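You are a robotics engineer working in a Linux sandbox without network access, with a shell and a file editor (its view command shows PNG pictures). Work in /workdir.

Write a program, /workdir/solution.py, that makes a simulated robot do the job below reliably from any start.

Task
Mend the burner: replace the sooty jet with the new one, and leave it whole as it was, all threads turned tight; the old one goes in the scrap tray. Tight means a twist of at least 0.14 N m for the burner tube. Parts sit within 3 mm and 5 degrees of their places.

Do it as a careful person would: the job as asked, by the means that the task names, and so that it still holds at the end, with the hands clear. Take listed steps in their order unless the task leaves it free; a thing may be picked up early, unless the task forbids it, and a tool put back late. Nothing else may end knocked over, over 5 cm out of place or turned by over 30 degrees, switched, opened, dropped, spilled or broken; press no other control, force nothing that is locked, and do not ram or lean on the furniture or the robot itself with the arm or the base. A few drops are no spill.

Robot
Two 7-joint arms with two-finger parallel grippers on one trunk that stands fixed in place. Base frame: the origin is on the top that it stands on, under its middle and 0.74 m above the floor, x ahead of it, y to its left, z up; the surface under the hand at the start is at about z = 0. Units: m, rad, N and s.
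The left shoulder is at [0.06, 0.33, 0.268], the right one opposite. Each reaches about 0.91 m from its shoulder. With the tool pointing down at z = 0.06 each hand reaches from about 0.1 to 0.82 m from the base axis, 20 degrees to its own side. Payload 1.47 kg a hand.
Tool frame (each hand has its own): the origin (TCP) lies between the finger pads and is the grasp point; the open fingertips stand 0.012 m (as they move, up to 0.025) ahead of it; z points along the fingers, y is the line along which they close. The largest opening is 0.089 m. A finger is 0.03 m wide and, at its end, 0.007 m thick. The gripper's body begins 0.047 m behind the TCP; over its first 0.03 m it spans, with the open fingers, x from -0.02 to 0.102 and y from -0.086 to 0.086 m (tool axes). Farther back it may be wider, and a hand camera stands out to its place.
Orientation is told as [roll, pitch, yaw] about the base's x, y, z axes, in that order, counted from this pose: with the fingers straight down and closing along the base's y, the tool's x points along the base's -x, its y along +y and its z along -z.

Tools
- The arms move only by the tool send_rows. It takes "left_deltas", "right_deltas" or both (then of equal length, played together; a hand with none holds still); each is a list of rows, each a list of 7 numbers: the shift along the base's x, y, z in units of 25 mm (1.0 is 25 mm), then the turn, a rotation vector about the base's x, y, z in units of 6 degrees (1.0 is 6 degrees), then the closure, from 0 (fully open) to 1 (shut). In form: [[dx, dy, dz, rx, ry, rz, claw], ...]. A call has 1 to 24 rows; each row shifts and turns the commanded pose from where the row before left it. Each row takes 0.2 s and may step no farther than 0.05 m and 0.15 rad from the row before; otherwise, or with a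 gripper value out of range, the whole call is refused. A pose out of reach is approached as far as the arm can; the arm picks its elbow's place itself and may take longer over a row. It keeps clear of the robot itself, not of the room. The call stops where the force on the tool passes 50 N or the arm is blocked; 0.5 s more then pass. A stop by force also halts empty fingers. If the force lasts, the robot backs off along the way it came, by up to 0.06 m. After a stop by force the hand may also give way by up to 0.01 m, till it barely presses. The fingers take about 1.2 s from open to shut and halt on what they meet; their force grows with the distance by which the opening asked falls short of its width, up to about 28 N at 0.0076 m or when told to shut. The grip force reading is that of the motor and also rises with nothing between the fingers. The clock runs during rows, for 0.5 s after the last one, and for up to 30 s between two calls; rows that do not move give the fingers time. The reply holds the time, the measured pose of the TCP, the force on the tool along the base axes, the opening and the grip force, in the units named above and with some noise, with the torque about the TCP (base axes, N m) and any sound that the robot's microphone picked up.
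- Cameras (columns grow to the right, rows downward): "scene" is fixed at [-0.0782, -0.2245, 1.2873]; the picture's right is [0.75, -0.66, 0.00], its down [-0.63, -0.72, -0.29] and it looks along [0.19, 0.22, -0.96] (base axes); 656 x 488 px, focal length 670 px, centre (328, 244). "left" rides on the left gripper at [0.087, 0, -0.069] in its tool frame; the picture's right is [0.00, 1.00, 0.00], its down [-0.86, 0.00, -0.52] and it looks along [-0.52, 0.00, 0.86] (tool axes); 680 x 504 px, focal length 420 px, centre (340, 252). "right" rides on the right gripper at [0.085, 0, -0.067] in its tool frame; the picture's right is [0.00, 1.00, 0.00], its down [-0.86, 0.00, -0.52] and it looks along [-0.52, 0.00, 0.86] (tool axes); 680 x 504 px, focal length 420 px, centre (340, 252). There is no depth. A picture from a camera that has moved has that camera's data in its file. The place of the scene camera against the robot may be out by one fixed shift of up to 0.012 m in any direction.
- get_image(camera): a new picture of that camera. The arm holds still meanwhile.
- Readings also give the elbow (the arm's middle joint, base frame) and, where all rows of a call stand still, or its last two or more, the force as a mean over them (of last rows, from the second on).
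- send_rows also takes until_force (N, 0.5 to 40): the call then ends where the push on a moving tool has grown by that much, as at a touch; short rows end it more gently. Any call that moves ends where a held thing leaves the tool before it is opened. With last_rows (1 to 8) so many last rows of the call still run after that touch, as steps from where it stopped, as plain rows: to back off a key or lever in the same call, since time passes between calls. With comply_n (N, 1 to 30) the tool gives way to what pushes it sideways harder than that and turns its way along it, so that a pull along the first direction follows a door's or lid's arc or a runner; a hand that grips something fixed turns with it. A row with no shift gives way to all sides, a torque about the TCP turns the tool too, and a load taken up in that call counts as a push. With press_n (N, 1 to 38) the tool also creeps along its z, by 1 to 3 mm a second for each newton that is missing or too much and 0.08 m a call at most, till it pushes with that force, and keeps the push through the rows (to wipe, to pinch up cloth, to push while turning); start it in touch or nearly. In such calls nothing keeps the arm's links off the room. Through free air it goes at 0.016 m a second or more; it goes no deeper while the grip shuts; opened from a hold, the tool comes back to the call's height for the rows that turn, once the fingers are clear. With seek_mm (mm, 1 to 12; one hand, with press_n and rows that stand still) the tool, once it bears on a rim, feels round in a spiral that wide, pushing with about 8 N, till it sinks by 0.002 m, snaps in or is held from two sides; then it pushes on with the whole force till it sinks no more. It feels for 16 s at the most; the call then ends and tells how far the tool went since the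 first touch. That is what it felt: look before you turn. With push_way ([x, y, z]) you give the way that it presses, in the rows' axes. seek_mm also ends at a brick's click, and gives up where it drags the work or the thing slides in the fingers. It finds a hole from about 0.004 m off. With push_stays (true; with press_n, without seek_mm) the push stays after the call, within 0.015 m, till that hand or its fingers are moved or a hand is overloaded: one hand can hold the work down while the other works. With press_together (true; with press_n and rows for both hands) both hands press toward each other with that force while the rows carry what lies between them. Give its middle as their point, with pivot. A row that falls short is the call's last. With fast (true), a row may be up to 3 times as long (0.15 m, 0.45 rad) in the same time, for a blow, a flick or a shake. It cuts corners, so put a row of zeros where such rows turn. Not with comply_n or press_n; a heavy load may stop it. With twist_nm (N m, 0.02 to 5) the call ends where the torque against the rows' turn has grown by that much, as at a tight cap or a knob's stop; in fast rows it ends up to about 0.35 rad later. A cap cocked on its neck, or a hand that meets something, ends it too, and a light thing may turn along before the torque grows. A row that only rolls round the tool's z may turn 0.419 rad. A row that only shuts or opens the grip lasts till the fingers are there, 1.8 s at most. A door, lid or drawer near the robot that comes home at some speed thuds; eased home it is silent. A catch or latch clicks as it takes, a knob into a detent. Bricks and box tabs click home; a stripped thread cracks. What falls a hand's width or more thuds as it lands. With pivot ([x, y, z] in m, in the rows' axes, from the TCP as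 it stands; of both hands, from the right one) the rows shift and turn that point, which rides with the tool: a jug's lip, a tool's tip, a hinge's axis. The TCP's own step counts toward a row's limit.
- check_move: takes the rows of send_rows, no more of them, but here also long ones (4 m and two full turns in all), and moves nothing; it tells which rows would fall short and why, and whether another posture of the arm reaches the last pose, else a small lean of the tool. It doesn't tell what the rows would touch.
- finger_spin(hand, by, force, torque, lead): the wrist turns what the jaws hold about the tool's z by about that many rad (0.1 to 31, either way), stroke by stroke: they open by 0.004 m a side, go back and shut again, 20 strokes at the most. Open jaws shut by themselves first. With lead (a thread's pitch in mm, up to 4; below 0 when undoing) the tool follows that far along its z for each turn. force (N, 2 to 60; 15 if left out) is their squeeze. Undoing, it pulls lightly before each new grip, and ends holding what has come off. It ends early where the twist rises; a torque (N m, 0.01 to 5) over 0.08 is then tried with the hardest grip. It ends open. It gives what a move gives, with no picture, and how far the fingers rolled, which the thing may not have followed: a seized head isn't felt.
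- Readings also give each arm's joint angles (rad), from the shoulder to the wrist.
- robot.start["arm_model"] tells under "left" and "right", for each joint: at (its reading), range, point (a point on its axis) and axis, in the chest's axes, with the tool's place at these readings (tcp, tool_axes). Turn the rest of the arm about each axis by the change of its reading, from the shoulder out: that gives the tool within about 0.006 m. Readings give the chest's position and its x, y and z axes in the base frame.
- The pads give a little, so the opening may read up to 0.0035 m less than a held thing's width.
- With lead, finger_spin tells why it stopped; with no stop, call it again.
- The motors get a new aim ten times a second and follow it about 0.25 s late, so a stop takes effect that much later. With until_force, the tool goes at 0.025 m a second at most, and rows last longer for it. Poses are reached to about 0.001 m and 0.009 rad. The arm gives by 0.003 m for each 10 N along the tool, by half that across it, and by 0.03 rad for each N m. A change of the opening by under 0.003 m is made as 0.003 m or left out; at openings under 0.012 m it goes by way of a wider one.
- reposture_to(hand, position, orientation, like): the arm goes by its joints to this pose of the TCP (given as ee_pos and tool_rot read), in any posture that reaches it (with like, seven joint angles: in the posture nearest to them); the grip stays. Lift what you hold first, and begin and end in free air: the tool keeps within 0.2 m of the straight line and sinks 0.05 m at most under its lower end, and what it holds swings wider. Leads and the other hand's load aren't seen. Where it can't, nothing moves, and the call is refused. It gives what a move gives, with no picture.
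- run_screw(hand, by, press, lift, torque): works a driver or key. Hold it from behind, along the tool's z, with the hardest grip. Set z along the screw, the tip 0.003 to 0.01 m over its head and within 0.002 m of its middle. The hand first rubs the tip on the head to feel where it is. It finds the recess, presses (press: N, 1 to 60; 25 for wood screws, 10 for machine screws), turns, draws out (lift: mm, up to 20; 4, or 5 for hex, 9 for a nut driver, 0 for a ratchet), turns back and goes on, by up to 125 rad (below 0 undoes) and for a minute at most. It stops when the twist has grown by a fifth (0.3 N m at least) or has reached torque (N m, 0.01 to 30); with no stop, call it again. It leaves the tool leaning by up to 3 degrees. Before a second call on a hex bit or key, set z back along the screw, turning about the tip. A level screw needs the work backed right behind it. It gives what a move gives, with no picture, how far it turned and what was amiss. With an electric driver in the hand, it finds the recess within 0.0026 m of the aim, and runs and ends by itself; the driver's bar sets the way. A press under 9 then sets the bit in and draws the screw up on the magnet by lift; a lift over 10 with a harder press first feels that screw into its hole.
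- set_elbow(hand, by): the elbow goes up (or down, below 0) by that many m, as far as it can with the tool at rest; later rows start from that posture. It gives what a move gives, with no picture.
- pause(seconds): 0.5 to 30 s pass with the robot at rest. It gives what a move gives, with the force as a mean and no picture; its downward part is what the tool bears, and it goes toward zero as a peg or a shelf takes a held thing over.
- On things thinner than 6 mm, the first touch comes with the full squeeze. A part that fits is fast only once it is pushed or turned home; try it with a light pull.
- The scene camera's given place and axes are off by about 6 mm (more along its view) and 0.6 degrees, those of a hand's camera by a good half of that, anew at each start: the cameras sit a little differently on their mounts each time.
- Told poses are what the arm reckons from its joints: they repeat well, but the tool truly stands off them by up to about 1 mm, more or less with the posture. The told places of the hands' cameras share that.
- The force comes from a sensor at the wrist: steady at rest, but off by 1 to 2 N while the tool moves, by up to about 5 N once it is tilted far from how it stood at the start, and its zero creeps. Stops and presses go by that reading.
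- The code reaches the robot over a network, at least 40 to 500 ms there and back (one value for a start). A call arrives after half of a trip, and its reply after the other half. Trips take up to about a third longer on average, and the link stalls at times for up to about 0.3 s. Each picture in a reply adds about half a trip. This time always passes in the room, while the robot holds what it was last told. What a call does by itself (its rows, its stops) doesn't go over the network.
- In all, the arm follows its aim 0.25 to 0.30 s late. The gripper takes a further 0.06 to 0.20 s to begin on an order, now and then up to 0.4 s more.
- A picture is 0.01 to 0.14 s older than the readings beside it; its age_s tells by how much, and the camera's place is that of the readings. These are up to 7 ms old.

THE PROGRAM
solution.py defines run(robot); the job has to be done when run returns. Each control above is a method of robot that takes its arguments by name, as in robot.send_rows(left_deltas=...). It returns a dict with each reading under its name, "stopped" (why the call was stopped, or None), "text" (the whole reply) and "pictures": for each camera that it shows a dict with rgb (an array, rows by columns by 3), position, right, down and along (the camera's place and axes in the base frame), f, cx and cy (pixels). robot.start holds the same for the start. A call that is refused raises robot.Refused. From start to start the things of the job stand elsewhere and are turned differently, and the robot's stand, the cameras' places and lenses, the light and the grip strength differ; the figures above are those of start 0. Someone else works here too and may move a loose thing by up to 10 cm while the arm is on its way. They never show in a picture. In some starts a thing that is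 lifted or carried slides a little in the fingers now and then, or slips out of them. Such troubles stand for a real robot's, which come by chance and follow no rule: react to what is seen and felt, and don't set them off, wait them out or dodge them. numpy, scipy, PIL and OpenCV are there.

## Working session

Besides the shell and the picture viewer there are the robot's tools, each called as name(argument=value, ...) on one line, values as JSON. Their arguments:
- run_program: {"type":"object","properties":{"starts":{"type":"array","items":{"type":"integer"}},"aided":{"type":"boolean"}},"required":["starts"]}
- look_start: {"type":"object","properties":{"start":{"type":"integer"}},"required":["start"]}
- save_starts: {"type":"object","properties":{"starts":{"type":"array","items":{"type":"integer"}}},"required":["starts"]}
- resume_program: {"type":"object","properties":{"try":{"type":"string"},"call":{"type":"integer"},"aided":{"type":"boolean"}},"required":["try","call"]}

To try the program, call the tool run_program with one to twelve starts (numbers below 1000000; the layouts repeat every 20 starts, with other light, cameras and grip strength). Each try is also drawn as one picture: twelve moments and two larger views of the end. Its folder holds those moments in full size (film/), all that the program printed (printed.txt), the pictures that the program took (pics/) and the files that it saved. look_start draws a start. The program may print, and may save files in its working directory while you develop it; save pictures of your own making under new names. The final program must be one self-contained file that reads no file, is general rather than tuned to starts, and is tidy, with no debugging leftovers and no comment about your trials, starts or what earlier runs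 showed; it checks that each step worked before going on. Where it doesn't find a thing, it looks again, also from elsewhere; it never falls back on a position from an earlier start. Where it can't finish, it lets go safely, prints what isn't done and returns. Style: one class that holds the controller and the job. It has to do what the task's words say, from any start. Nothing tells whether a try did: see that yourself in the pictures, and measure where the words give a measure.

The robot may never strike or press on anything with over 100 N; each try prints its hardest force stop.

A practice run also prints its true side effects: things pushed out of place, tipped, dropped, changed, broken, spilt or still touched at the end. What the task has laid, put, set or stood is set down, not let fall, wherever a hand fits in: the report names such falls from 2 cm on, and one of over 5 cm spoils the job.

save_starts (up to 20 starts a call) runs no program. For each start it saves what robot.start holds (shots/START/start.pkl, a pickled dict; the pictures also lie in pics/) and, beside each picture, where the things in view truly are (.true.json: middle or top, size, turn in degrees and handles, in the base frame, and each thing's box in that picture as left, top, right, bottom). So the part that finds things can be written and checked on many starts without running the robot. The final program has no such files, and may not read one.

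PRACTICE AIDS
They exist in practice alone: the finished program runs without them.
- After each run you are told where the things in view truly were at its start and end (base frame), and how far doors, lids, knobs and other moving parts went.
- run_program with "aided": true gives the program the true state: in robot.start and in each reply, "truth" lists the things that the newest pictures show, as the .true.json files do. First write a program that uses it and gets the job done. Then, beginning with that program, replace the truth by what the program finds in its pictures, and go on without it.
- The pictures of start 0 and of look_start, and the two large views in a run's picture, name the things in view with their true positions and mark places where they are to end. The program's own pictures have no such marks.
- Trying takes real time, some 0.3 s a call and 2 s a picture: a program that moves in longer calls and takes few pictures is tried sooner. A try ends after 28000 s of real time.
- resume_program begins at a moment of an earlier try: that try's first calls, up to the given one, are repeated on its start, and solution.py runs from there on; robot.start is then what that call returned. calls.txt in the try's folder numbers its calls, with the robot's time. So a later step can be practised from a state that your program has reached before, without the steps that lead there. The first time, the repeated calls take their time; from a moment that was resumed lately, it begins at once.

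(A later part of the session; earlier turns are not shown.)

```bash
cd /workdir && sed -n 285,560p src/e_job.py
```

```text
        near = 0.15 if "jet" in name else 0.22
        for _ in range(count):
            poses, costs = [], []
            for yaw, tilt, distance in itertools.product(YAWS, (10, 30), (near, near + 0.07, near + 0.15)):
                pose = aiming(place, distance, yaw, tilt)
                camera = pose[:3] + hand_axes(pose) @ CAMERA
                sight = place[:3] + np.linspace(0.25, 1, 20)[:, None] * (camera - place[:3])
                if (all(abs(wrap(yaw - other)) > 80 for other in yaws) and self.gap(sight, self.own(name)) > 0.004
                        and self.clearance([pose], 0.028, loaded=bool(self.held)) > 0.015):
                    poses.append(pose)
                    costs.append(1500 * distance + 3 * tilt)
            pose = self.choose("right", poses, FULL_OPENING, costs=costs, least=0.012)
            if pose is not None:
                views.append(self.look_from(pose))
                yaws.append(pose[3])
        return views

    def own(self, name):
        return ("burner", *self.fitted) if name == "burner" or name in self.fitted else (name,)

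    def confirm(self, name, views, span=0.008):
        """Check that a part still is about where it was, and note its exact pose."""
        name = self.own(name)[0]
        pose = self.parts[name]
        views = self.unhidden(views, name, pose)
        if name == "burner":
            pose, quality = match_burner(views, pose, self.fitted[-1] if self.fitted else None, span)
        else:
            turns = (-10, 0, 10) if name == "tray" or lies(pose) else (0,)
            pose, quality = match(views, name, [pose + [0, 0, 0, turn, 0] for turn in turns], span)
        self.note("confirm", name, pose, quality, views)
        if quality < LEAST_QUALITY[name] * (0.7 if self.aim["right"][4] < -30 else 1):
            raise Setback(f"the {name} is not where it was", name)
        if name == "shield" and pose[4] == 90:
            pose[3] = vane_bearing(views, pose)
        self.parts[name] = pose

    def check_grip(self, view):
        """See how the held part sits in the fingers now."""
        pose = self.measured("right")[0]
        axes = hand_axes(pose)
        slides = np.array([[x, 0, z] for x in np.arange(-0.010, 0.0101, 0.001) for z in np.arange(-0.003, 0.0161, 0.001)])
        pieces = placed(self.held, carried(pose, self.grip))
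        _, unmoved = best_shift([view], pieces, slides[np.linalg.norm(slides, axis=1) < 0.0015] @ axes.T)
        shift, share = best_shift([view], pieces, slides @ axes.T)
        start = self.grip + ([shift @ axes[:, 0], shift @ axes[:, 2], 0, 0] if share > 1.15 * unmoved else 0)
        grip, quality = fit([view], lambda values: placed(self.held, carried(pose, values)), start, [5e-4, 5e-4, 1, 0])
        self.note("grip", self.held, carried(pose, grip), quality, [view], before=carried(pose, self.grip))
        if quality > 0.25:
            self.grip = grip

    def height_in_seat(self, name, views):
        """How far above its seat in the burner the pictures show a part; infinite if it is not there."""
        pose = seated(name, self.parts["burner"])
        views = self.unhidden(views, "burner", pose)
        shift, _ = best_shift(views, placed(name, pose), np.arange(-0.003, 0.012, 0.0005)[:, None] * UP)
        found, quality = fit(views, lambda values: placed(name, values), pose + [*shift, 0, 0],
                             [0.0005, 0.0005, 0.002, 0, 0], (3, 2))
        self.note("seat", name, found, quality, views)
        return found[2] - pose[2] if quality > LEAST_QUALITY[name] else np.inf

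    def find(self, name):
        """Search for a part that is not where it was thought to be."""
        if name in self.fitted:
            self.fitted.remove(name)
            self.parts[name] = seated(name, self.parts["burner"])
        last = self.parts.pop(name, None) if name in SEAT else self.parts[name]
        on_top = len(self.fitted) == PARTS_BENEATH.get(name)
        if on_top and last is not None and apart(last, self.parts["burner"]) < 0.06 and self.find_on_burner(name):
            return
        for _ in range(3):
            if any(self.recognise(name, rough) for rough in self.likely_poses(name, self.look_over_table())):
                return
        if on_top and self.find_on_burner(name):
            return
        if name not in SEAT:
            self.parts[name] = last
        raise Setback(f"the {name} was not found", name)

    def find_on_burner(self, name):
        """Whether a part has fallen into its seat, or has come to rest on the burner."""
        self.parts[name] = raised(seated(name, self.parts["burner"]), 0.01)
        views = self.look_at(name, self.parts[name])
        del self.parts[name]
        burner, quality = match_burner(views, self.parts["burner"], name, 0.01)
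        if quality > LEAST_QUALITY["burner"]:
            self.parts["burner"] = burner
        if self.height_in_seat(name, views) < (0.0025 if name == "shield" else 0.009):
            self.fitted.append(name)
            return True
        pose, quality = match(views, name, askew_poses(name, self.parts["burner"]), 0.005)
        self.note("askew", name, pose, quality, views)
        if quality > LEAST_QUALITY[name] + 0.1:
            self.parts[name] = foot_down(views, name, pose) if lies(pose) else pose
        return name in self.parts

    def recognise(self, name, rough):
        """Whether a close look shows the part near the rough pose; if so, its pose is noted."""
        self.parts[name] = rough
        views = self.unhidden(self.look_at(name, rough), name, rough)
        if name == "burner":
            pose, quality = match_burner(views, rough, self.fitted[-1] if self.fitted else None, 0.01)
        else:
            floor = TRAY_FLOOR if name != "tray" and self.in_tray(rough) else 0.0
            pose, quality = match_at_rest(views, self.grey, name, rough, floor, 0.008)
        self.note("find", name, pose, quality, views)
        if quality > LEAST_QUALITY[name]:
            self.parts[name] = foot_down(views, name, pose) if name in SEAT else pose
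        elif name in SEAT:
            del self.parts[name]
        return quality > LEAST_QUALITY[name]

    def in_tray(self, pose):
        return "tray" in self.parts and np.abs((pose - self.parts["tray"])[:3] @ part_axes(self.parts["tray"])).max() < 0.038

    def coloured_places(self, name, views, height):
        radius = min(1.5 * RADIUS[name], 0.042)
        if name == "new jet":
            brass = [1.2 * (piece - pose[:3]) + pose[:3] for other, pose in self.everything().items()
                     if other in ("burner", "tube") for piece in placed(other, pose)]
            views = [blocked(view, brass) for view in views]
        score = blob_map(views, [colour_mask(view, self.grey, name) for view in views], height, radius)
        if self.heights is not None:
            score *= self.heights < 0.06
        self.note("peaks", name, [(p, score[tuple(np.round((p - ROOM_CORNER)[:2] / CELL).astype(int))]) for p in peaks(score, 4, 0.1)])
        return peaks(score, 3, max(0.15, 0.7 * score.max()))

    def likely_poses(self, name, views):
        """Rough poses at which the part may be, the best first."""
        if name == "new jet":
            return [rest_poses(name, place)[0] for place in self.coloured_places(name, views, 0.006)]
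        if name == "burner":
            found = [match_burner(views, standing(name, place), self.fitted[-1] if self.fitted else None, 0.03)
                     for place in self.coloured_places(name, views, 0.04)]
        else:
            if name == "tray":
                starts = [(place, 0.0, 0.012) for place in self.coloured_places(name, views, 0.01)]
            else:
                starts = [(place, 0.0, HALF_LENGTH[name]) for place in self.new_things(views, RADIUS[name])]
                starts.append((self.parts["tray"], TRAY_FLOOR, 0.032))
            found = [match(self.unhidden(views, name, place), name, rest_poses(name, place, floor), span)
                     for place, floor, span in starts]
        self.note("likely", name, found)
        return [pose for pose, _ in sorted(found, key=lambda entry: -entry[1])[:3]]

    def new_things(self, views, radius):
        """Places where something unknown, of about this radius or more, stands on what was bare table."""
        new = (carve_heights(views, self.grey) > 0) & ~ndimage.binary_dilation(self.heights > 0)
        new &= ~footprints(self.everything()) & ~BY_THE_TRUNK & ~BY_THE_RIGHT_ARM
        labels, count = ndimage.label(ndimage.binary_dilation(new, iterations=2))
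        islands = sorted((GROUND[new & (labels == label)] for label in range(1, count + 1)), key=len, reverse=True)
        return [island.mean(0) for island in islands[:6] if len(island) > (radius / CELL) ** 2]

    # -- Handling -------------------------------------------------------------------------------

    def choose_grasp(self, name, ways, hand, least, ignore=()):
        """The hand's pose in the best of the ways to grip a part (see grasp_pose), if any is possible."""
        part = self.everything()[name]
        return self.choose(hand, [grasp_pose(name, part, *way) for way in ways],
                           [opening_for(name, part, way[0]) for way in ways], HANDLING[name]["depth"] + 0.022,
                           self.own(name) + ignore, [2 * index * lies(part) + 3 * abs(way[1]) for index, way in enumerate(ways)],
                           least)

    def pick(self, name, ways, hand="right", least=0.002):
        """Grip a part in the best of the ways; False if none of them is possible."""
        part, hover = self.everything()[name], HANDLING[name]["depth"] + 0.022
        grasp = self.choose_grasp(name, ways, hand, least)
        if grasp is None:
            return False
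        self.opening[hand] = opening_for(name, part, grasp[3])
        self.travel(hand, raised(grasp, hover))
        if hand == "right":
            self.confirm(name, [self.look()])
            now = self.everything()[name]
            turn = wrap(now[3] - part[3]) if lies(part) else 0.0
            offset = Rotation.from_euler("z", turn, degrees=True).apply(grasp[:3] - part[:3])
            grasp = np.array([*(now[:3] + offset), grasp[3] + turn, grasp[4]])
            part = now
        self.close_on(name, part, grasp, hand)
        return True

    def close_on(self, name, part, grasp, hand="right"):
        """Go down round a part and shut the fingers on it."""
        self.move(hand, raised(grasp, HANDLING[name]["depth"] + 0.008))
        left = self.feel(hand, grasp, step=0.005)
        if left > 0.003:
            raise Setback(f"the fingers met something on the way down to the {name}", self.own(name)[0])
        if left > 0:
            self.move(hand, raised(self.aim[hand], 0.001))
        self.unloaded = self.state[f"{hand}_wrist_force"][2]
        self.set_opening(hand, 0.0)
        self.grip = grip_of(name, self.measured(hand)[0], part)
        if not self.grips(hand, name):
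            self.release(hand, name)
            raise Setback(f"the fingers missed the {name}", self.own(name)[0])
        self.held, self.holder = name, hand

    def set_down(self, placements):
        """Set the held part down in the best of the (spot, yaw, tilt) ways, and let go of it."""
        name, hand = self.held, self.holder
        poses = [self.resting(*placement) for placement in placements]
        goal = self.choose(hand, poses, self.open_for(name), 0.025, costs=8.0 * np.arange(len(poses)))
        if goal is None:
            raise Setback(f"there is no room to set the {name} down")
        self.travel(hand, raised(goal, 0.025))
        if self.feel(hand, raised(goal, -0.006), force=2.5, step=0.003) == 0:
            raise Setback(f"the {name} did not meet the table")
        self.parts[name] = settled(name, carried(self.aim[hand], self.grip))
        self.release(hand, name)
        self.move(hand, raised(self.aim[hand], HANDLING[name]["depth"] + 0.022))
        if hand == "right":
            self.confirm(name, [self.look()], span=0.014)

    def resting(self, spot, yaw, tilt):
        """The hand's pose in which the held part, or else a fingertip, just touches the table at the spot."""
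        pose = holding(self.grip, spot, yaw, tilt)
        tips = np.vstack(finger_pieces(2 * RADIUS[self.held])) @ hand_axes(pose).T + pose[:3]
        return raised(pose, -np.vstack([*placed(self.held, carried(pose, self.grip)), tips])[:, 2].min())

    def take_to_stand(self, name):
        """Grip a part such that the right hand can hold it upright, first laying it anew if need be."""
        for _ in range(4):
            if not self.held:
                self.pick(name, self.ways_to_stand(name))
            if self.held and self.holder == "right" and 38 < self.grip[2] < 110:
                return
            self.lay_anew(name)
        raise Setback(f"the {name} cannot be taken", name)

    def ways_to_stand(self, name):
        """The ways to grip a loose part such that it can be held upright."""
        heading, pitch = self.parts[name][3:]
        return [(yaw, 0) for yaw in YAWS] if pitch > 45 else [(heading, tilt) for tilt in (45, 55) if pitch > -45]

    def ways_to_lift(self, name):
        """The ways to grip a loose part if it need not be stood up, the best first."""
        part = self.parts[name]
        if lies(part):
            tilts = (0, -15, 15, 30, 45, -30)
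            along = [(part[3] + turn, tilt, shift) for shift in (0, 0.01, -0.01) for tilt in tilts for turn in (0, 180)]
            return along + [(part[3] + turn, tilt) for tilt in tilts for turn in (90, -90) if "jet" in name]
        return [(yaw, tilt) for tilt in (0, 15, -15) for yaw in YAWS]

    def lay_anew(self, name):
        """Lay a part where, and pointing as, the slanted right hand can take it."""
        pitch = self.parts[name][4]
        ways = self.ways_to_lift(name) if pitch > -45 else [(yaw, -30) for yaw in YAWS]
        if not self.held and not self.pick(name, ways, least=-0.006):
            self.park("right")
            if not self.pick(name, ways, "left", least=-0.006):
                if "jet" in name:
                    self.keep_way_free(name)
                    for other in ("shield", "tube"):
                        self.clear_away(other)
                raise Setback(f"neither hand gets at the {name}", name)
        hand = self.holder
        if hand == "left":
            self.park("left")
        self.set_down([self.place_to_lay(min(wrap(self.grip[2] - 90 * (pitch > 45), 180), 55))])
        if hand == "left":
            self.park("left")
            self.confirm(name, self.look_at(name, self.parts[name], 1), span=0.014)

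    def place_to_lay(self, tilt):
        """A (spot, yaw, tilt) at which to lay the held part for the slanted right hand, or else for the upright one."""
        name, hand = self.held, self.holder
        placements = [(spot, yaw, tilt) for spot in self.free_spots(HALF_LENGTH[name] + 0.008, 90) for yaw in YAWS]
        poses = [unwound(hand, self.resting(*placement)) for placement in placements]
        parts = [settled(name, carried(pose, self.grip)) for pose in poses]
        for slant, least in ((45, 0.005), (0, 0.014)):
            grasps = [unwound("right", grasp_pose(name, part, part[3], slant * lies(part))) for part in parts]
            costs = [0.3 * index + 3 * max(abs(grasp[3] - neutral_yaw("right", grasp)) - 80, 0)
                     for index, grasp in enumerate(grasps)]
            for index in self.rank("right", grasps, HANDLING[name]["opening"], costs=costs, least=least)[:120]:
                if (self.choose(hand, [poses[index]], self.open_for(name), 0.025, least=0.007) is not None
                        and self.reaches("right", HANDLING[name]["opening"], grasps[index])):
```

```bash
cd /workdir && sed -n 560,790p src/e_job.py
```

```text
                        and self.reaches("right", HANDLING[name]["opening"], grasps[index])):
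                    return placements[index]
        raise Setback(f"there is no room to lay the {name} anew")

    def stand_aside(self):
        """Stand the held part on a free spot near the burner, turning it as little as may be."""
        yaws = self.aim["right"][3] + np.array([0, 25, -25, 50, -50, 90, -90, 135, -135, 180])
        spots = self.free_spots(RADIUS[self.held], 16, [self.kept_free])
        self.set_down([(spot, yaw, self.grip[2] - 90) for spot in spots for yaw in yaws])

    def clear_away(self, name):
        """See to it that a part that has come off the burner is out of the way."""
        if not self.held and distance_to_part(self.kept_free, name, self.parts[name]) < 0.003:
            self.take_to_stand(name)
        if self.held:
            self.stand_aside()

    def let_go(self):
        """Lower the held part until it rests on something, and open the hand."""
        hand, name = self.holder, self.held
        lowest = np.vstack(placed(name, carried(self.aim[hand], self.grip)))[:, 2].min()
        self.feel(hand, raised(self.aim[hand], -lowest - 0.002))
        if name not in self.fitted:
            self.parts[name] = carried(self.aim[hand], self.grip)
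        self.release(hand, name)
        self.move(hand, raised(self.aim[hand], HANDLING[name]["depth"] + 0.022))

    def withdraw_left(self):
        """Open the left hand, back it off along its fingers and park it."""
        if self.held and self.holder == "left":
            self.let_go()
        if self.aim["left"][4] < -35:
            self.set_opening("left", FULL_OPENING)
            self.sync("left")
            back = max(0.15 - self.aim["left"][2], 0) / -self.aim_axes["left"][2, 2]
            self.move("left", self.aim["left"] - [*(back * self.aim_axes["left"][:, 2]), 0, 0])
        if apart(self.aim["left"], PARKED["left"]) > 0.02:
            self.park("left")

    def take_from_above(self, name):
        """Grip a standing shield or tube with an upright hand, standing it up first if it has fallen."""
        while not self.held or abs(self.grip[2] - 90) > 15:
            if self.held:
                self.stand_aside()
            self.take_to_stand(name)

    def line_up(self, yaws, hover):
        """Hold the part upright over its seat in the burner; returns the hand's pose at the seat."""
        name = self.held

        def seat(yaw):
            return holding(self.grip, seated(name, self.parts["burner"]), yaw, self.grip[2] - 90)

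        goal = self.choose("right", [seat(yaw) for yaw in yaws], HANDLING[name]["opening"], hover,
                           self.own("burner"), least=-0.005)
        if goal is None:
            raise Setback(f"the {name} cannot be brought over the burner")
        self.travel("right", raised(goal, hover))
        view, before = self.look(), self.parts["burner"]
        self.check_grip(view)
        view["load"] = placed(name, carried(self.aim["right"], self.grip))
        self.confirm("burner", [view])
        ahead = (self.parts["burner"] - before)[:3] @ toward(goal[3])
        if abs(goal[4]) > 20 and abs(ahead) < 0.004:  # a camera that looks nearly level tells distance poorly
            self.parts["burner"][:3] -= ahead * toward(goal[3])
        self.move("right", raised(seat(goal[3]), hover))
        return seat(goal[3])

    def regroup(self):
        """Bring the right hand to an easy pose beside the burner, from which other ways are open."""
        place = self.parts["burner"][:3] + [-0.03, -0.1, 0.24]
        self.travel("right", np.array([*place, neutral_yaw("right", place), 0]))

    def park(self, hand):
        self.travel(hand, np.array(PARKED[hand], float))

    def straighten(self, hand):
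        """Bring an arm whose wrist has turned over back to its usual posture, high above the table."""
        joints, start = np.degrees(self.state[f"{hand}_joint angles"]), self.aim[hand]
        if joints[5] > 0 and abs(joints[4]) < 50:
            return
        place = (in_the_open(start)[:2] + PARKED[hand][:2]) / 2
        yaw = start[3] + neutral_yaw(hand, place) - neutral_yaw(hand, start)
        self.follow(hand, self.route(hand, np.array([*place, 0.35, yaw, start[4]]), self.opening[hand]))
        if self.aim[hand][2] > 0.27:
            self.state = self.robot.reposture_to(hand=hand, position=PARKED[hand][:3], like=PARKED_JOINTS[hand],
                                                 orientation=[0, 0, float(np.radians(wrap(PARKED[hand][3])))])
            self.sync(hand)

    # -- The steps of the job -------------------------------------------------------------------

    def survey(self):
        """Find the burner, true up the camera, map the table, and find the tray and the new jet."""
        self.room = self.heights = None
        self.opening["right"] = FULL_OPENING
        for hand in SHOULDERS:
            self.move(hand, raised(self.aim[hand], max(0.34 - self.aim[hand][2], 0)))
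        self.park("left")
        views = self.look_over_table()
        self.grey, mount = table_colour(views), mount_from_fingertips(views)
        for view in views:
            correct_view(view, mount)
        found = [calibrate(views, place, mount) for place in self.coloured_places("burner", views, 0.04)]
        burner, mount, quality = max(found, key=lambda entry: entry[2], default=(None, None, 0))
        self.note("survey", "burner", burner, quality, views)
        if quality < LEAST_QUALITY["burner"]:
            raise Setback("the burner was not found")
        self.parts = {"burner": burner}
        self.map_table(views, mount)
        close = self.look_at("burner", raised(burner, 0.05))
        views += close
        self.parts["burner"], mount, quality = calibrate(views, burner, mount)
        self.note("calibrated", "burner", self.parts["burner"], quality, views)
        if quality < LEAST_QUALITY["burner"]:
            raise Setback("the burner has moved")
        self.map_table(views, mount)
        self.vanes = vane_bearing(close, seated("shield", self.parts["burner"]))
        for name in ("tray", "new jet"):
            poses = self.likely_poses(name, views)
            if not poses:
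                raise Setback(f"the {name} was not found")
            self.parts[name] = poses[0]
        self.map_table(views, mount)

    def map_table(self, views, mount):
        """Work out how far each point over the table is from anything but the parts of the job."""
        self.mount = mount
        for view in views:
            correct_view(view, mount)
        self.heights = carve_heights(views, self.grey)
        erase_parts(self.heights, self.parts)
        add_robot_stand(self.heights)
        solid = self.heights[..., None] > CELL * np.arange(LEVELS + 12)
        solid[:, np.flatnonzero((self.heights == 0).any(0))[-1]:] = False
        self.room = np.where(solid, CELL / 2 - ndimage.distance_transform_edt(solid, CELL),
                             ndimage.distance_transform_edt(~solid, CELL) - CELL / 2)

    def keep_free(self, pose, opening):
        """Note that a hand will have to be low at this pose later on, so that nothing is left there."""
        points = hand_points(opening) @ hand_axes(pose).T + pose[:3]
        self.kept_free = np.vstack([self.kept_free, points[points[:, 2] < 0.115]])

    def keep_way_free(self, jet):
        """Keep room for the best way to take a loose jet."""
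        for hand, ways, least in (("right", self.ways_to_stand(jet), 0.002), ("right", self.ways_to_lift(jet), -0.006),
                                  ("left", self.ways_to_lift(jet), -0.006)):
            grasp = self.choose_grasp(jet, ways, hand, least, ("shield", "tube"))
            if grasp is not None:
                self.keep_free(grasp, opening_for(jet, self.parts[jet], grasp[3]))
                return

    def look_at_new_jet(self):
        """See how the new jet lies, and keep room for all that the hands will have to do low over the table."""
        if not self.recognise("new jet", self.parts["new jet"]):
            self.find("new jet")
        burner = self.parts["burner"]
        self.kept_free = np.vstack(placed("burner", burner))
        self.keep_way_free("new jet")
        inserting = [holding([-0.009, 0.022], seated("new jet", burner), yaw, -45) for yaw in (95, 115, 135)]
        self.keep_free(max(inserting, key=lambda pose: self.clearance([pose], 0.028, self.own("burner"))), 0.028)
        self.keep_free(np.array([*self.parts["tray"][:2], 0.04, 90, 0]), 0.028)
        self.keep_free(self.holding_down(self.holding_sides()[0]), FULL_OPENING)

    def holding_down(self, side, short=0.0):
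        """The left hand's pose round the burner's body, coming from that side, or this far short of it."""
        middle = self.parts["burner"][:3] + 0.008 * toward(side) + 0.002 * UP
        return unwound("left", holding([0.015, 0.017 + short], middle, side + 180, -42))

    def holding_sides(self):
        """The sides from which the left hand may come, the best first: clear, and with its arm not folded up."""
        def cost(side):
            pose = self.holding_down(side)
            room = self.clearance([pose], FULL_OPENING, self.own("burner"), hand="left")
            folded = max(0.21 - apart(pose[:3] - 0.247 * hand_axes(pose)[:, 2], SHOULDERS["left"]), 0)
            return abs(side - 85) + 5000 * (max(0.012 - room, 0) + folded) + 20 * self.setbacks * self.chance.random()

        return sorted(range(55, 126, 10), key=cost)

    def take_off_shield(self):
        if "shield" in self.fitted:
            if not self.pick("shield", [(yaw, 0) for yaw in YAWS]):
                raise Setback("the hand does not get at the shield")
            self.fitted.remove("shield")
        self.clear_away("shield")

    def roll_range(self):
        """The least and greatest yaw between which the hand can turn over the tube."""
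        grasp = grasp_pose("tube", seated("tube", self.parts["burner"]), 0, 0)
        yaws = neutral_yaw("right", grasp) + np.arange(-132, 133, 12)
        clear = [self.clearance([grasp + [0, 0, 0, yaw, 0]], HANDLING["tube"]["opening"], self.own("burner")) > 0.004
                 for yaw in yaws]
        labels, count = ndimage.label(clear)
        if not count:
            raise Setback("the hand does not get at the tube")
        return yaws[labels == np.bincount(labels)[1:].argmax() + 1][[0, -1]]

    def regrip_tube(self, yaw):
        """Take a new grip on the tube in the burner, at the start of a stroke."""
        self.release("right", "tube")
        self.roll(yaw - self.aim["right"][3])
        self.confirm("burner", [self.look()], span=0.004)
        self.move("right", grasp_pose("tube", seated("tube", self.parts["burner"]), yaw, 0))
        self.unloaded = self.state["right_wrist_force"][2]
        self.set_opening("right", 0.0)
        self.held = "tube"

    def loosen(self, yaw):
        """Turn the tube anticlockwise to this yaw; where it is stiff, press hard enough to keep the burner still."""
        for _ in range(12):
            if self.aim["right"][3] > yaw - 3 or self.roll(yaw - self.aim["right"][3], press_n=10, comply_n=2, twist_nm=0.3):
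                return
            self.roll(min(yaw + 5 - self.aim["right"][3], 25), rate=5, press_n=20, comply_n=2)

    def lifts_free(self):
        """Whether the tube comes up alone, by what the wrist bears more than with an empty hand."""
        start = self.aim["right"]
        for height in (0.006, 0.016):
            self.follow("right", [raised(start, height)], step=0.003)
            self.state = self.robot.pause(seconds=0.5)
            self.note("weight", None, None, self.unloaded - self.state["right_wrist_force"][2])
            if self.unloaded - self.state["right_wrist_force"][2] > 5.5:
                self.follow("right", [start], step=0.002)
                return False
        return True

    def take_off_tube(self):
        if "tube" in self.fitted:
            low, high = self.roll_range()
            if self.held:
                self.regrip_tube(low)
            elif not self.pick("tube", [(low, 0)]):
```

```bash
cd /workdir && cat src/a_geom.py; cat dev/hook.py dev/ins.py dev/b.sh dev/xb.sh
```

```text
"""Mend the bench burner: take off wind shield and tube, swap the jet, and put it together again.

Lengths are in metres and angles in degrees. The pose of a part is [x, y, z, heading, pitch]: its
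middle, and the direction from its foot to its top (pitch 90 stands, 0 lies, -90 is upside down).
The pose of a hand is [x, y, z, yaw, tilt]: with a positive tilt it leans toward its yaw and
carries its camera on top.
"""
import contextlib
import functools
import itertools

import cv2
import numpy as np
from scipy import ndimage
from scipy.optimize import least_squares
from scipy.spatial import cKDTree
from scipy.spatial.transform import Rotation

UP = np.array([0.0, 0.0, 1.0])
POINTING_DOWN = np.diag([-1.0, 1.0, -1.0])
FULL_OPENING = 0.0888
CAMERA = np.array([0.086, 0.0, -0.069])
SHOULDERS = {"left": np.array([0.06, 0.33]), "right": np.array([0.06, -0.33])}
SHOULDER_HEIGHT, UPPER_ARM, FOREARM, WRIST_RADIUS = 0.268, 0.298, 0.351, 0.05


# ---------------------------------------------------------------------------------------------
# Geometry

def wrap(angle, period=360.0):
    return (angle + period / 2) % period - period / 2


def toward(angle):
    return np.array([np.cos(np.radians(angle)), np.sin(np.radians(angle)), 0.0])


def unit(vector):
    return vector / (np.linalg.norm(vector) + 1e-9)


def bearing(vector):
    return np.degrees(np.arctan2(vector[1], vector[0]))


def apart(a, b):
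    """Distance between two places as seen from above."""
    return np.hypot(a[0] - b[0], a[1] - b[1])


def hand_axes(pose):
    return Rotation.from_euler("yz", [pose[4], pose[3]], degrees=True).as_matrix() @ POINTING_DOWN


def part_axes(pose):
    side = toward(pose[3] + 90)
    axis = toward(pose[3]) * np.cos(np.radians(pose[4])) + UP * np.sin(np.radians(pose[4]))
    return np.column_stack([side, np.cross(axis, side), axis])


def turned(*profile, sides=36):
    """Corners of a convex body with the given (radius, height) profile in millimetres."""
    angles = np.linspace(0, 2 * np.pi, sides, endpoint=False)
    return np.vstack([np.column_stack([r * np.cos(angles), r * np.sin(angles), np.full(sides, z)])
                      for r, z in profile]) / 1000


def rounded_square(half, corner, height):
    centres = itertools.product((corner - half, half - corner), (corner - half, half - corner), [height])
    return np.vstack([turned((corner, 0), sides=16) + np.array(centre) / 1000 for centre in centres])


JET = [turned((2.9, -15), (3.9, -13.3), (3.9, -5)), turned((6.9, -5), (6.9, 8), sides=6), turned((5.3, 8), (1.8, 15))]

# Every part as convex pieces about its middle.
SHAPES = {
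    "burner": [turned((49, -38), (51.7, -36.3), (51.7, -26.7)), turned((38.1, -20.5), (38.1, 16.7), (33, 20)),
               turned((25.2, 25), (25.2, 25.2)), turned((10.7, 27), (10.7, 38))],
    "shield": [turned((27, -51), (27, 47)), turned((26.2, 47)), turned((26.2, -51))],
    "tube": [turned((14.5, -40), (15.5, -38.9), (15.5, -20)), turned((12.2, -20), (12.2, 24)),
             turned((14.1, 24), (14.1, 40.7))],
    "old jet": JET,
    "new jet": JET,
    "tray": [np.vstack([rounded_square(39, 5, -9), rounded_square(40.8, 7.5, 9)]), rounded_square(40, 8.5, 9)],
}
RADIUS = {name: max(np.hypot(*piece[:, :2].T).max() for piece in pieces) for name, pieces in SHAPES.items()}
HALF_LENGTH = {name: -np.vstack(pieces)[:, 2].min() for name, pieces in SHAPES.items()}

# Height of each part's middle over the table when it sits in the burner.
SEAT = {"shield": 0.109, "tube": 0.104, "old jet": 0.081, "new jet": 0.081}
PARTS_BENEATH = {"shield": 2, "tube": 1, "old jet": 0, "new jet": 0}
THREAD_TURN = 1080

# For each part: the opening that clears it, the widths it may read in the fingers, how far the
# fingertips reach down a standing part, and how far off its middle a slanted hand takes a lying one.
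JET_HANDLING = {"opening": 0.028, "widths": (0.009, 0.0155), "depth": 0.016, "toward top": 0.002}
HANDLING = {
    "shield": {"opening": 0.080, "widths": (0.049, 0.058), "depth": 0.046, "toward top": 0.022},
    "tube": {"opening": 0.046, "widths": (0.020, 0.034), "depth": 0.026, "toward top": 0.026},
    "old jet": JET_HANDLING,
    "new jet": JET_HANDLING,
}
JET_EXCESS = 0.017  # by which a jet is longer than it is wide


def placed(name, pose):
    axes = part_axes(pose)
    return [piece @ axes.T + pose[:3] for piece in SHAPES[name]]


def lies(pose):
    return abs(wrap(pose[4], 180)) < 45


def standing(name, place, heading=0.0):
    return np.array([place[0], place[1], HALF_LENGTH[name], heading, 90.0])


def seated(name, burner):
    return np.array([burner[0], burner[1], SEAT[name], 0.0, 90.0])


def box(x0, x1, y0, y1, z0, z1, spacing=np.inf):
    """Points that fill a box; only its corners if no spacing is given."""
    lines = [np.linspace(a, b, max(2, int(abs(b - a) / spacing) + 2)) for a, b in ((x0, x1), (y0, y1), (z0, z1))]
    return np.array(list(itertools.product(*lines)))


def fingertip_reach(opening):
    """How far the fingertips stand ahead of the TCP; they swing on links 55 mm long."""
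    return np.sqrt(0.055 ** 2 - (opening / 2 - 0.0089) ** 2) - 0.030


def finger_pieces(opening, margin=0.0, spacing=np.inf):
    """The two fingers as boxes in the tool frame."""
    tip, inner, wide = fingertip_reach(opening), opening / 2 - margin, 0.015 + margin
    steps = ((0.007, tip - 0.015, tip + margin), (0.016, tip - 0.038, tip - 0.015), (0.040, -0.06, tip - 0.038))
    return [box(-wide, wide, side * inner, side * (opening / 2 + thick + margin), back, front, spacing)
            for side in (1, -1) for thick, back, front in steps]


@functools.lru_cache
def hand_points(opening):
    """Points that fill fingers, gripper and camera, in the tool frame."""
    knuckle = 0.062 + 0.27 * opening
    return np.vstack(finger_pieces(opening, spacing=0.012) + [
        box(-0.02, 0.02, -knuckle, knuckle, -0.09, -0.047, 0.025),
        box(-0.04, 0.04, -0.06, 0.06, -0.19, -0.065, 0.03),
        box(0.04, 0.11, -0.045, 0.045, -0.10, -0.045, 0.025)])


def highest_elbow(hand, wrist):
    shoulder = np.append(SHOULDERS[hand], SHOULDER_HEIGHT)
    span, outward = np.linalg.norm(wrist - shoulder), unit(wrist - shoulder)
    share = np.clip((UPPER_ARM ** 2 - FOREARM ** 2 + span ** 2) / (2 * span), -UPPER_ARM, UPPER_ARM)
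    return shoulder + share * outward + np.sqrt(UPPER_ARM ** 2 - share ** 2) * unit(UP - outward[2] * outward)


def wrist_middles(hand, pose):
    """Middles of the balls that cover the wrist, which stands off the tool's axis toward the raised elbow."""
    along = hand_axes(pose)[:, 2]
    wrist = flange = pose[:3] - 0.247 * along
    for _ in range(2):
        elbow = highest_elbow(hand, wrist)
        aside = 0.076 * unit(elbow - wrist - (elbow - wrist) @ along * along)
        wrist = flange + aside
    play = 0.45 * np.cross(along, aside)
    return np.array([flange + 0.03 * along, wrist, wrist + 0.08 * unit(elbow - wrist),
                     flange + 0.9 * aside + play, flange + 0.9 * aside - play])


def crowding(pose):
    """By how much wrist and camera come nearer to the robot's own columns than its arms allow."""
    wrist, camera = pose[:3] + np.array([[0, 0, -0.247], CAMERA]) @ hand_axes(pose).T
    columns = [(np.zeros(2), 0.09, 0.08)] + [(shoulder, 0.175, 0.14) for shoulder in SHOULDERS.values()]
    return sum(max(for_wrist - apart(wrist, column), for_camera - apart(camera, column), 0)
               for column, for_wrist, for_camera in columns)


def stretch(hand, pose):
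    """By how much the wrist is farther from its shoulder than the arm goes with precision."""
    return max(np.linalg.norm(wrist_middles(hand, pose)[1] - [*SHOULDERS[hand], SHOULDER_HEIGHT]) - 0.58, 0)


def in_the_open(pose):
    """The pose, moved toward the middle of the table until the hand can turn without meeting the robot."""
    for place in np.linspace(pose[:2], [0.28, 0.0], 21):
        if np.hypot(*place) > 0.15 and all(apart(place, shoulder) > 0.23 for shoulder in SHOULDERS.values()):
            break
    return np.array([*place, *pose[2:]])


def neutral_yaw(hand, place):
    """The yaw at which the wrist is in the middle of its range of roll."""
    return bearing(np.asarray(place)[:2] - SHOULDERS[hand]) + 180


def unwound(hand, pose):
    """The same pose, its yaw counted so that the wrist reaches it without passing its stop."""
    neutral = neutral_yaw(hand, pose)
    return np.array([*pose[:3], neutral + wrap(pose[3] - neutral), pose[4]])


def raised(pose, height):
    return np.asarray(pose, float) + [0, 0, height, 0, 0]


def interpolate(corners, step, turn):
    """Poses from the first corner (left out) to the last, at most this step and turn apart."""
    path = []
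    for a, b in itertools.pairwise(corners):
        count = int(np.ceil(max(np.linalg.norm((b - a)[:3]) / step, np.linalg.norm((b - a)[3:]) / turn)))
        path += [a + (b - a) * (k + 1) / count for k in range(count)]
    return path or [corners[-1]]


def grasp_pose(name, part, yaw, tilt, shift=0.0):
    """Where the hand grips a standing part by its upper end, or a lying one, shifted toward its top."""
    axes, tip = hand_axes([0, 0, 0, yaw, tilt]), fingertip_reach(2 * RADIUS[name])
    if not lies(part):
        upward = part_axes(part)[:, 2] * np.sign(part[4])
        place = part[:3] + upward * (HALF_LENGTH[name] - HANDLING[name]["depth"]) - axes[:, 2] * tip
    else:
        slant = np.clip(tilt / 30, -1, 1)
        lowest = (part[:3] + toward(part[3]) * (shift + HANDLING[name]["toward top"] * abs(slant))
                  - UP * min(RADIUS[name] - 0.002, 0.016))
        place = lowest - axes @ [-0.015 * slant, 0, tip]
    return np.array([*place, yaw, tilt])


def crosswise(name, part, yaw):
    """The angle, 0 or 90, by which a jet lies across a hand of this yaw."""
    return 90.0 * ("jet" in name and lies(part) and abs(wrap(part[3] - yaw, 180)) > 60)


def opening_for(name, part, yaw):
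    return HANDLING[name]["opening"] + JET_EXCESS * crosswise(name, part, yaw) / 90


def grip_of(name, pose, part):
    """How a part sits in a hand.

    Its middle along the tool's x and z, its pitch with the hand upright, and its heading less the hand's yaw.
    """
    local, axis, across = (part[:3] - pose[:3]) @ hand_axes(pose), part_axes(part)[:, 2], crosswise(name, part, pose[3])
    pitch = np.degrees(np.arctan2(axis[2], axis @ toward(pose[3] + across)))
    return np.array([local[0], local[2], pitch + pose[4] * (not across), across])


def carried(pose, grip):
    """The pose of a part that a hand holds."""
    middle = pose[:3] + hand_axes(pose) @ [grip[0], 0, grip[1]]
    return np.array([*middle, pose[3] + grip[3], grip[2] - pose[4] * (not grip[3])])


def holding(grip, middle, yaw, tilt):
    """The pose of a hand that holds its part's middle at the given point."""
    return np.array([*(middle[:3] - hand_axes([0, 0, 0, yaw, tilt]) @ [grip[0], 0, grip[1]]), yaw, tilt])


def aiming(point, distance, yaw, tilt):
    """The pose of a hand whose camera sees the point a little above the middle of its picture."""
    sight = np.array([-0.62, 0, 0.785])
    return np.array([*(point[:3] - hand_axes([0, 0, 0, yaw, tilt]) @ (CAMERA + distance * sight)), yaw, tilt])


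def distance_to_part(points, name, pose):
    """How near the points come to a part, its pieces taken as cylinders."""
    local = (points - pose[:3]) @ part_axes(pose)
    radial, least = np.hypot(local[:, 0], local[:, 1]), np.inf
    for piece in SHAPES[name]:
        beside = radial - np.hypot(piece[:, 0], piece[:, 1]).max()
        beyond = np.maximum(local[:, 2] - piece[:, 2].max(), piece[:, 2].min() - local[:, 2])
        least = min(least, np.where((beside > 0) & (beyond > 0), np.hypot(beside, beyond),
                                    np.maximum(beside, beyond)).min())
    return least


# ---- development hook
import pickle, time, traceback
np.set_printoptions(suppress=True, precision=1, linewidth=200)
TN = {"shield": "wind shield", "tube": "burner tube", "old jet": "sooty jet", "new jet": "new jet", "burner": "bench burner", "tray": "scrap tray"}
class Tap:
    def __init__(s, r): s.r = r; s.start = r.start; s.Refused = r.Refused; s.truth = {}; s.log = []; s.pics = []; s.t = 0; s.n = 0; s.job = None
    def __getattr__(s, n):
        def f(**k):
            o = getattr(s.r, n)(**k); s.t = o.get('time_s', s.t); s.n += 1
            for t in o.get('truth', []):
                if 'centre' in t: s.truth[t['name']] = t
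            if n == 'get_image':
                c = dict(o['pictures']['right']); c['rgb'] = cv2.imencode('.png', c['rgb'])[1]; j = s.job
                s.pics.append(dict(cam=c, truth=o.get('truth', []), pos=j.measured('right')[0][:3], rot=j.measured('right')[1], opening=j.state['right_opening'], mount=j.mount.copy(), held=j.held, grip=j.grip, fitted=list(j.fitted), parts=dict(j.parts), t=s.t))
                s.say(f'pic {len(s.pics)-1}')
            elif n == 'check_move':
                if 'every row' not in o['text']: s.say('check: ' + o['text'][:150])
            else:
                h = 'left' if 'left_deltas' in k or k.get('hand') == 'left' else 'right'; x = [l for l in o['text'].split('\n') if not l.startswith(('left_', 'right_', 'time_s', 'chest', 'right joints', 'left joints'))]
                s.say(f"{h[0]} n{len(k.get(h+'_deltas',[]))} {({a:b for a,b in k.items() if 'deltas' not in a and a!='push_way'}) or ''} p={np.array(o[h+'_ee_pos'])*1000} r={np.degrees(o[h+'_tool_rot'])} F={o[h+'_wrist_force']} Tz={o[h+'_ft_torque'][2]} op={o[h+'_opening']*1000:.1f} q={np.round(np.degrees(o[h+'_joint angles'])).astype(int)} el={o[h+'_elbow'][2]*1000:.0f} " + ' | '.join(x)[:160])
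            return o
        return f
    def say(s, x): s.log.append(f'{s.t:6.1f} {x}')
class Dev(BurnerRepair):
    def err(s, name, pose):
        t = s.robot.truth.get(TN.get(name))
        if t is None or pose is None: return ''
        return f"err {(pose[:3]-t['centre'])*1000} y{t['yaw']:.0f} t{t['tilt']}"
    def note(s, what, name=None, pose=None, q=0, views=None, before=None):
        K = [1e3,1e3,1e3,1,1]
        if what == 'torques': s.robot.say(f'# torques {name}'); return
        if what == 'ends': s.robot.say(f'# ends {name} ' + ' '.join(f'{p*K} {e:.2f};' for p, e in zip(pose, q))); return
        if what == 'peaks': s.robot.say(f'# peaks {name} ' + ' '.join(f'{np.round(p[:2]*1000)} {e:.2f};' for p, e in pose)); return
        if what == 'likely': s.robot.say(f'# likely {name} ' + ' '.join(f'{np.round(p*K)} {e:.2f};' for p, e in pose)); return
        s.robot.say(f"# {what} {name} {None if pose is None else pose*K} q={q:.2f} {s.err(name,pose)}" + ('' if before is None else f' BEFORE {s.err(name,before)}'))
    def attempt(s, step):
        global RESUME
        if RESUME:
            if step.__name__ != RESUME[1]: return True
            d = pickle.load(open(f'/workdir/runs/{RESUME[0]}/state_{RESUME[1]}.pkl', 'rb')); s.robot.n = d.pop('n'); s.__dict__.update(d); RESUME = None
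            if d['room'] is not None: s.room = d['room'].astype(float)
        s.robot.say(f'## {step.__name__} call {s.robot.n}')
        d = {k: v for k, v in s.__dict__.items() if k != 'robot'}; d['state'] = {k: v for k, v in s.state.items() if k != 'pictures'}
        if s.room is not None: d['room'] = s.room.astype(np.float16)
        pickle.dump({**d, 'n': s.robot.n}, open(f'state_{step.__name__}.pkl', 'wb'))
        if step.__name__ == STOP: raise KeyboardInterrupt
        def wrapped():
            try: return step()
            except Setback as e: s.robot.say(f'#! {e}'); raise
        return super().attempt(wrapped)
    def find(s, name, *a):
        try: return super().find(name, *a)
        except Setback as e: s.robot.say(f'#! {e}'); raise
STOP = RESUME = None
def run(robot):
    tap = Tap(robot); job = tap.job = Dev(tap)
    try: job.run()
    except KeyboardInterrupt: pass
    except Exception: print(traceback.format_exc()[-900:])
    print('t', tap.t)
    open('log.txt', 'w').write('\n'.join(tap.log) + '\n')
    pickle.dump(dict(pics=tap.pics, heights=job.heights, grey=job.grey, parts=job.parts, kept=job.kept_free), open('data.pkl', 'wb'))
def experiment(j, truth):
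    n='new jet'; rng=np.random.default_rng(SEED); out=[]; L=j.robot.log
    for k in range(N):
        try: j.take_to_stand(n)
        except Setback as e: out.append(str(e)); j.find(n); continue
        j.robot.get_image(camera='right'); off=toward(rng.uniform(0,360))*OFF; j.parts['burner'][:2]=(j.robot.truth[TN['burner']]['centre']+off)[:2]; a=len(L)
        try: j.start_new_jet(); r=''
        except Setback as e: r=str(e)
        j.robot.get_image(camera='right'); t=j.robot.truth[TN[n]]; y=j.aim['right'][3]
        out.append(f"yaw{y:.0f} ahead{off@toward(y)*1000:.1f} "+' '.join(l.split('q=')[1].strip() for l in L[a:] if '# touch' in l or '# depth' in l)+f" z{t['centre'][2]} tilt{t['tilt']} {r} {'THUD' if any('thud' in l for l in L[a:]) else ''}")
        if 'thud' in out[-1].lower() or (not r and t['centre'][2]<0.084): break
        if not r:
            j.move('right',raised(j.aim['right'],-0.04),step=0.01); j.set_opening('right',0.0); j.held=n; j.fitted.remove(n); j.parts[n]=rest_poses(n,j.parts['burner'])[1]*[1,1,1,1,0]; j.move('right',raised(j.aim['right'],0.026),step=0.004)
            try: j.lay_anew(n)
            except Setback as e: out.append(str(e)); j.find(n)
    open('full.txt','w').write('\n'.join(L)); j.robot.log=out
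#!/bin/bash
# build solution.py with the development hook; extra lines from $1
cd /workdir; cat src/[a-e]_*.py dev/hook.py > solution.py; echo "$1" >> solution.py; python -c "import ast;ast.parse(open('solution.py').read())"
#!/bin/bash
cd /workdir; cat src/[a-e]_*.py dev/hook.py dev/x.py - > solution.py; python -c "import ast;ast.parse(open('solution.py').read())"
```

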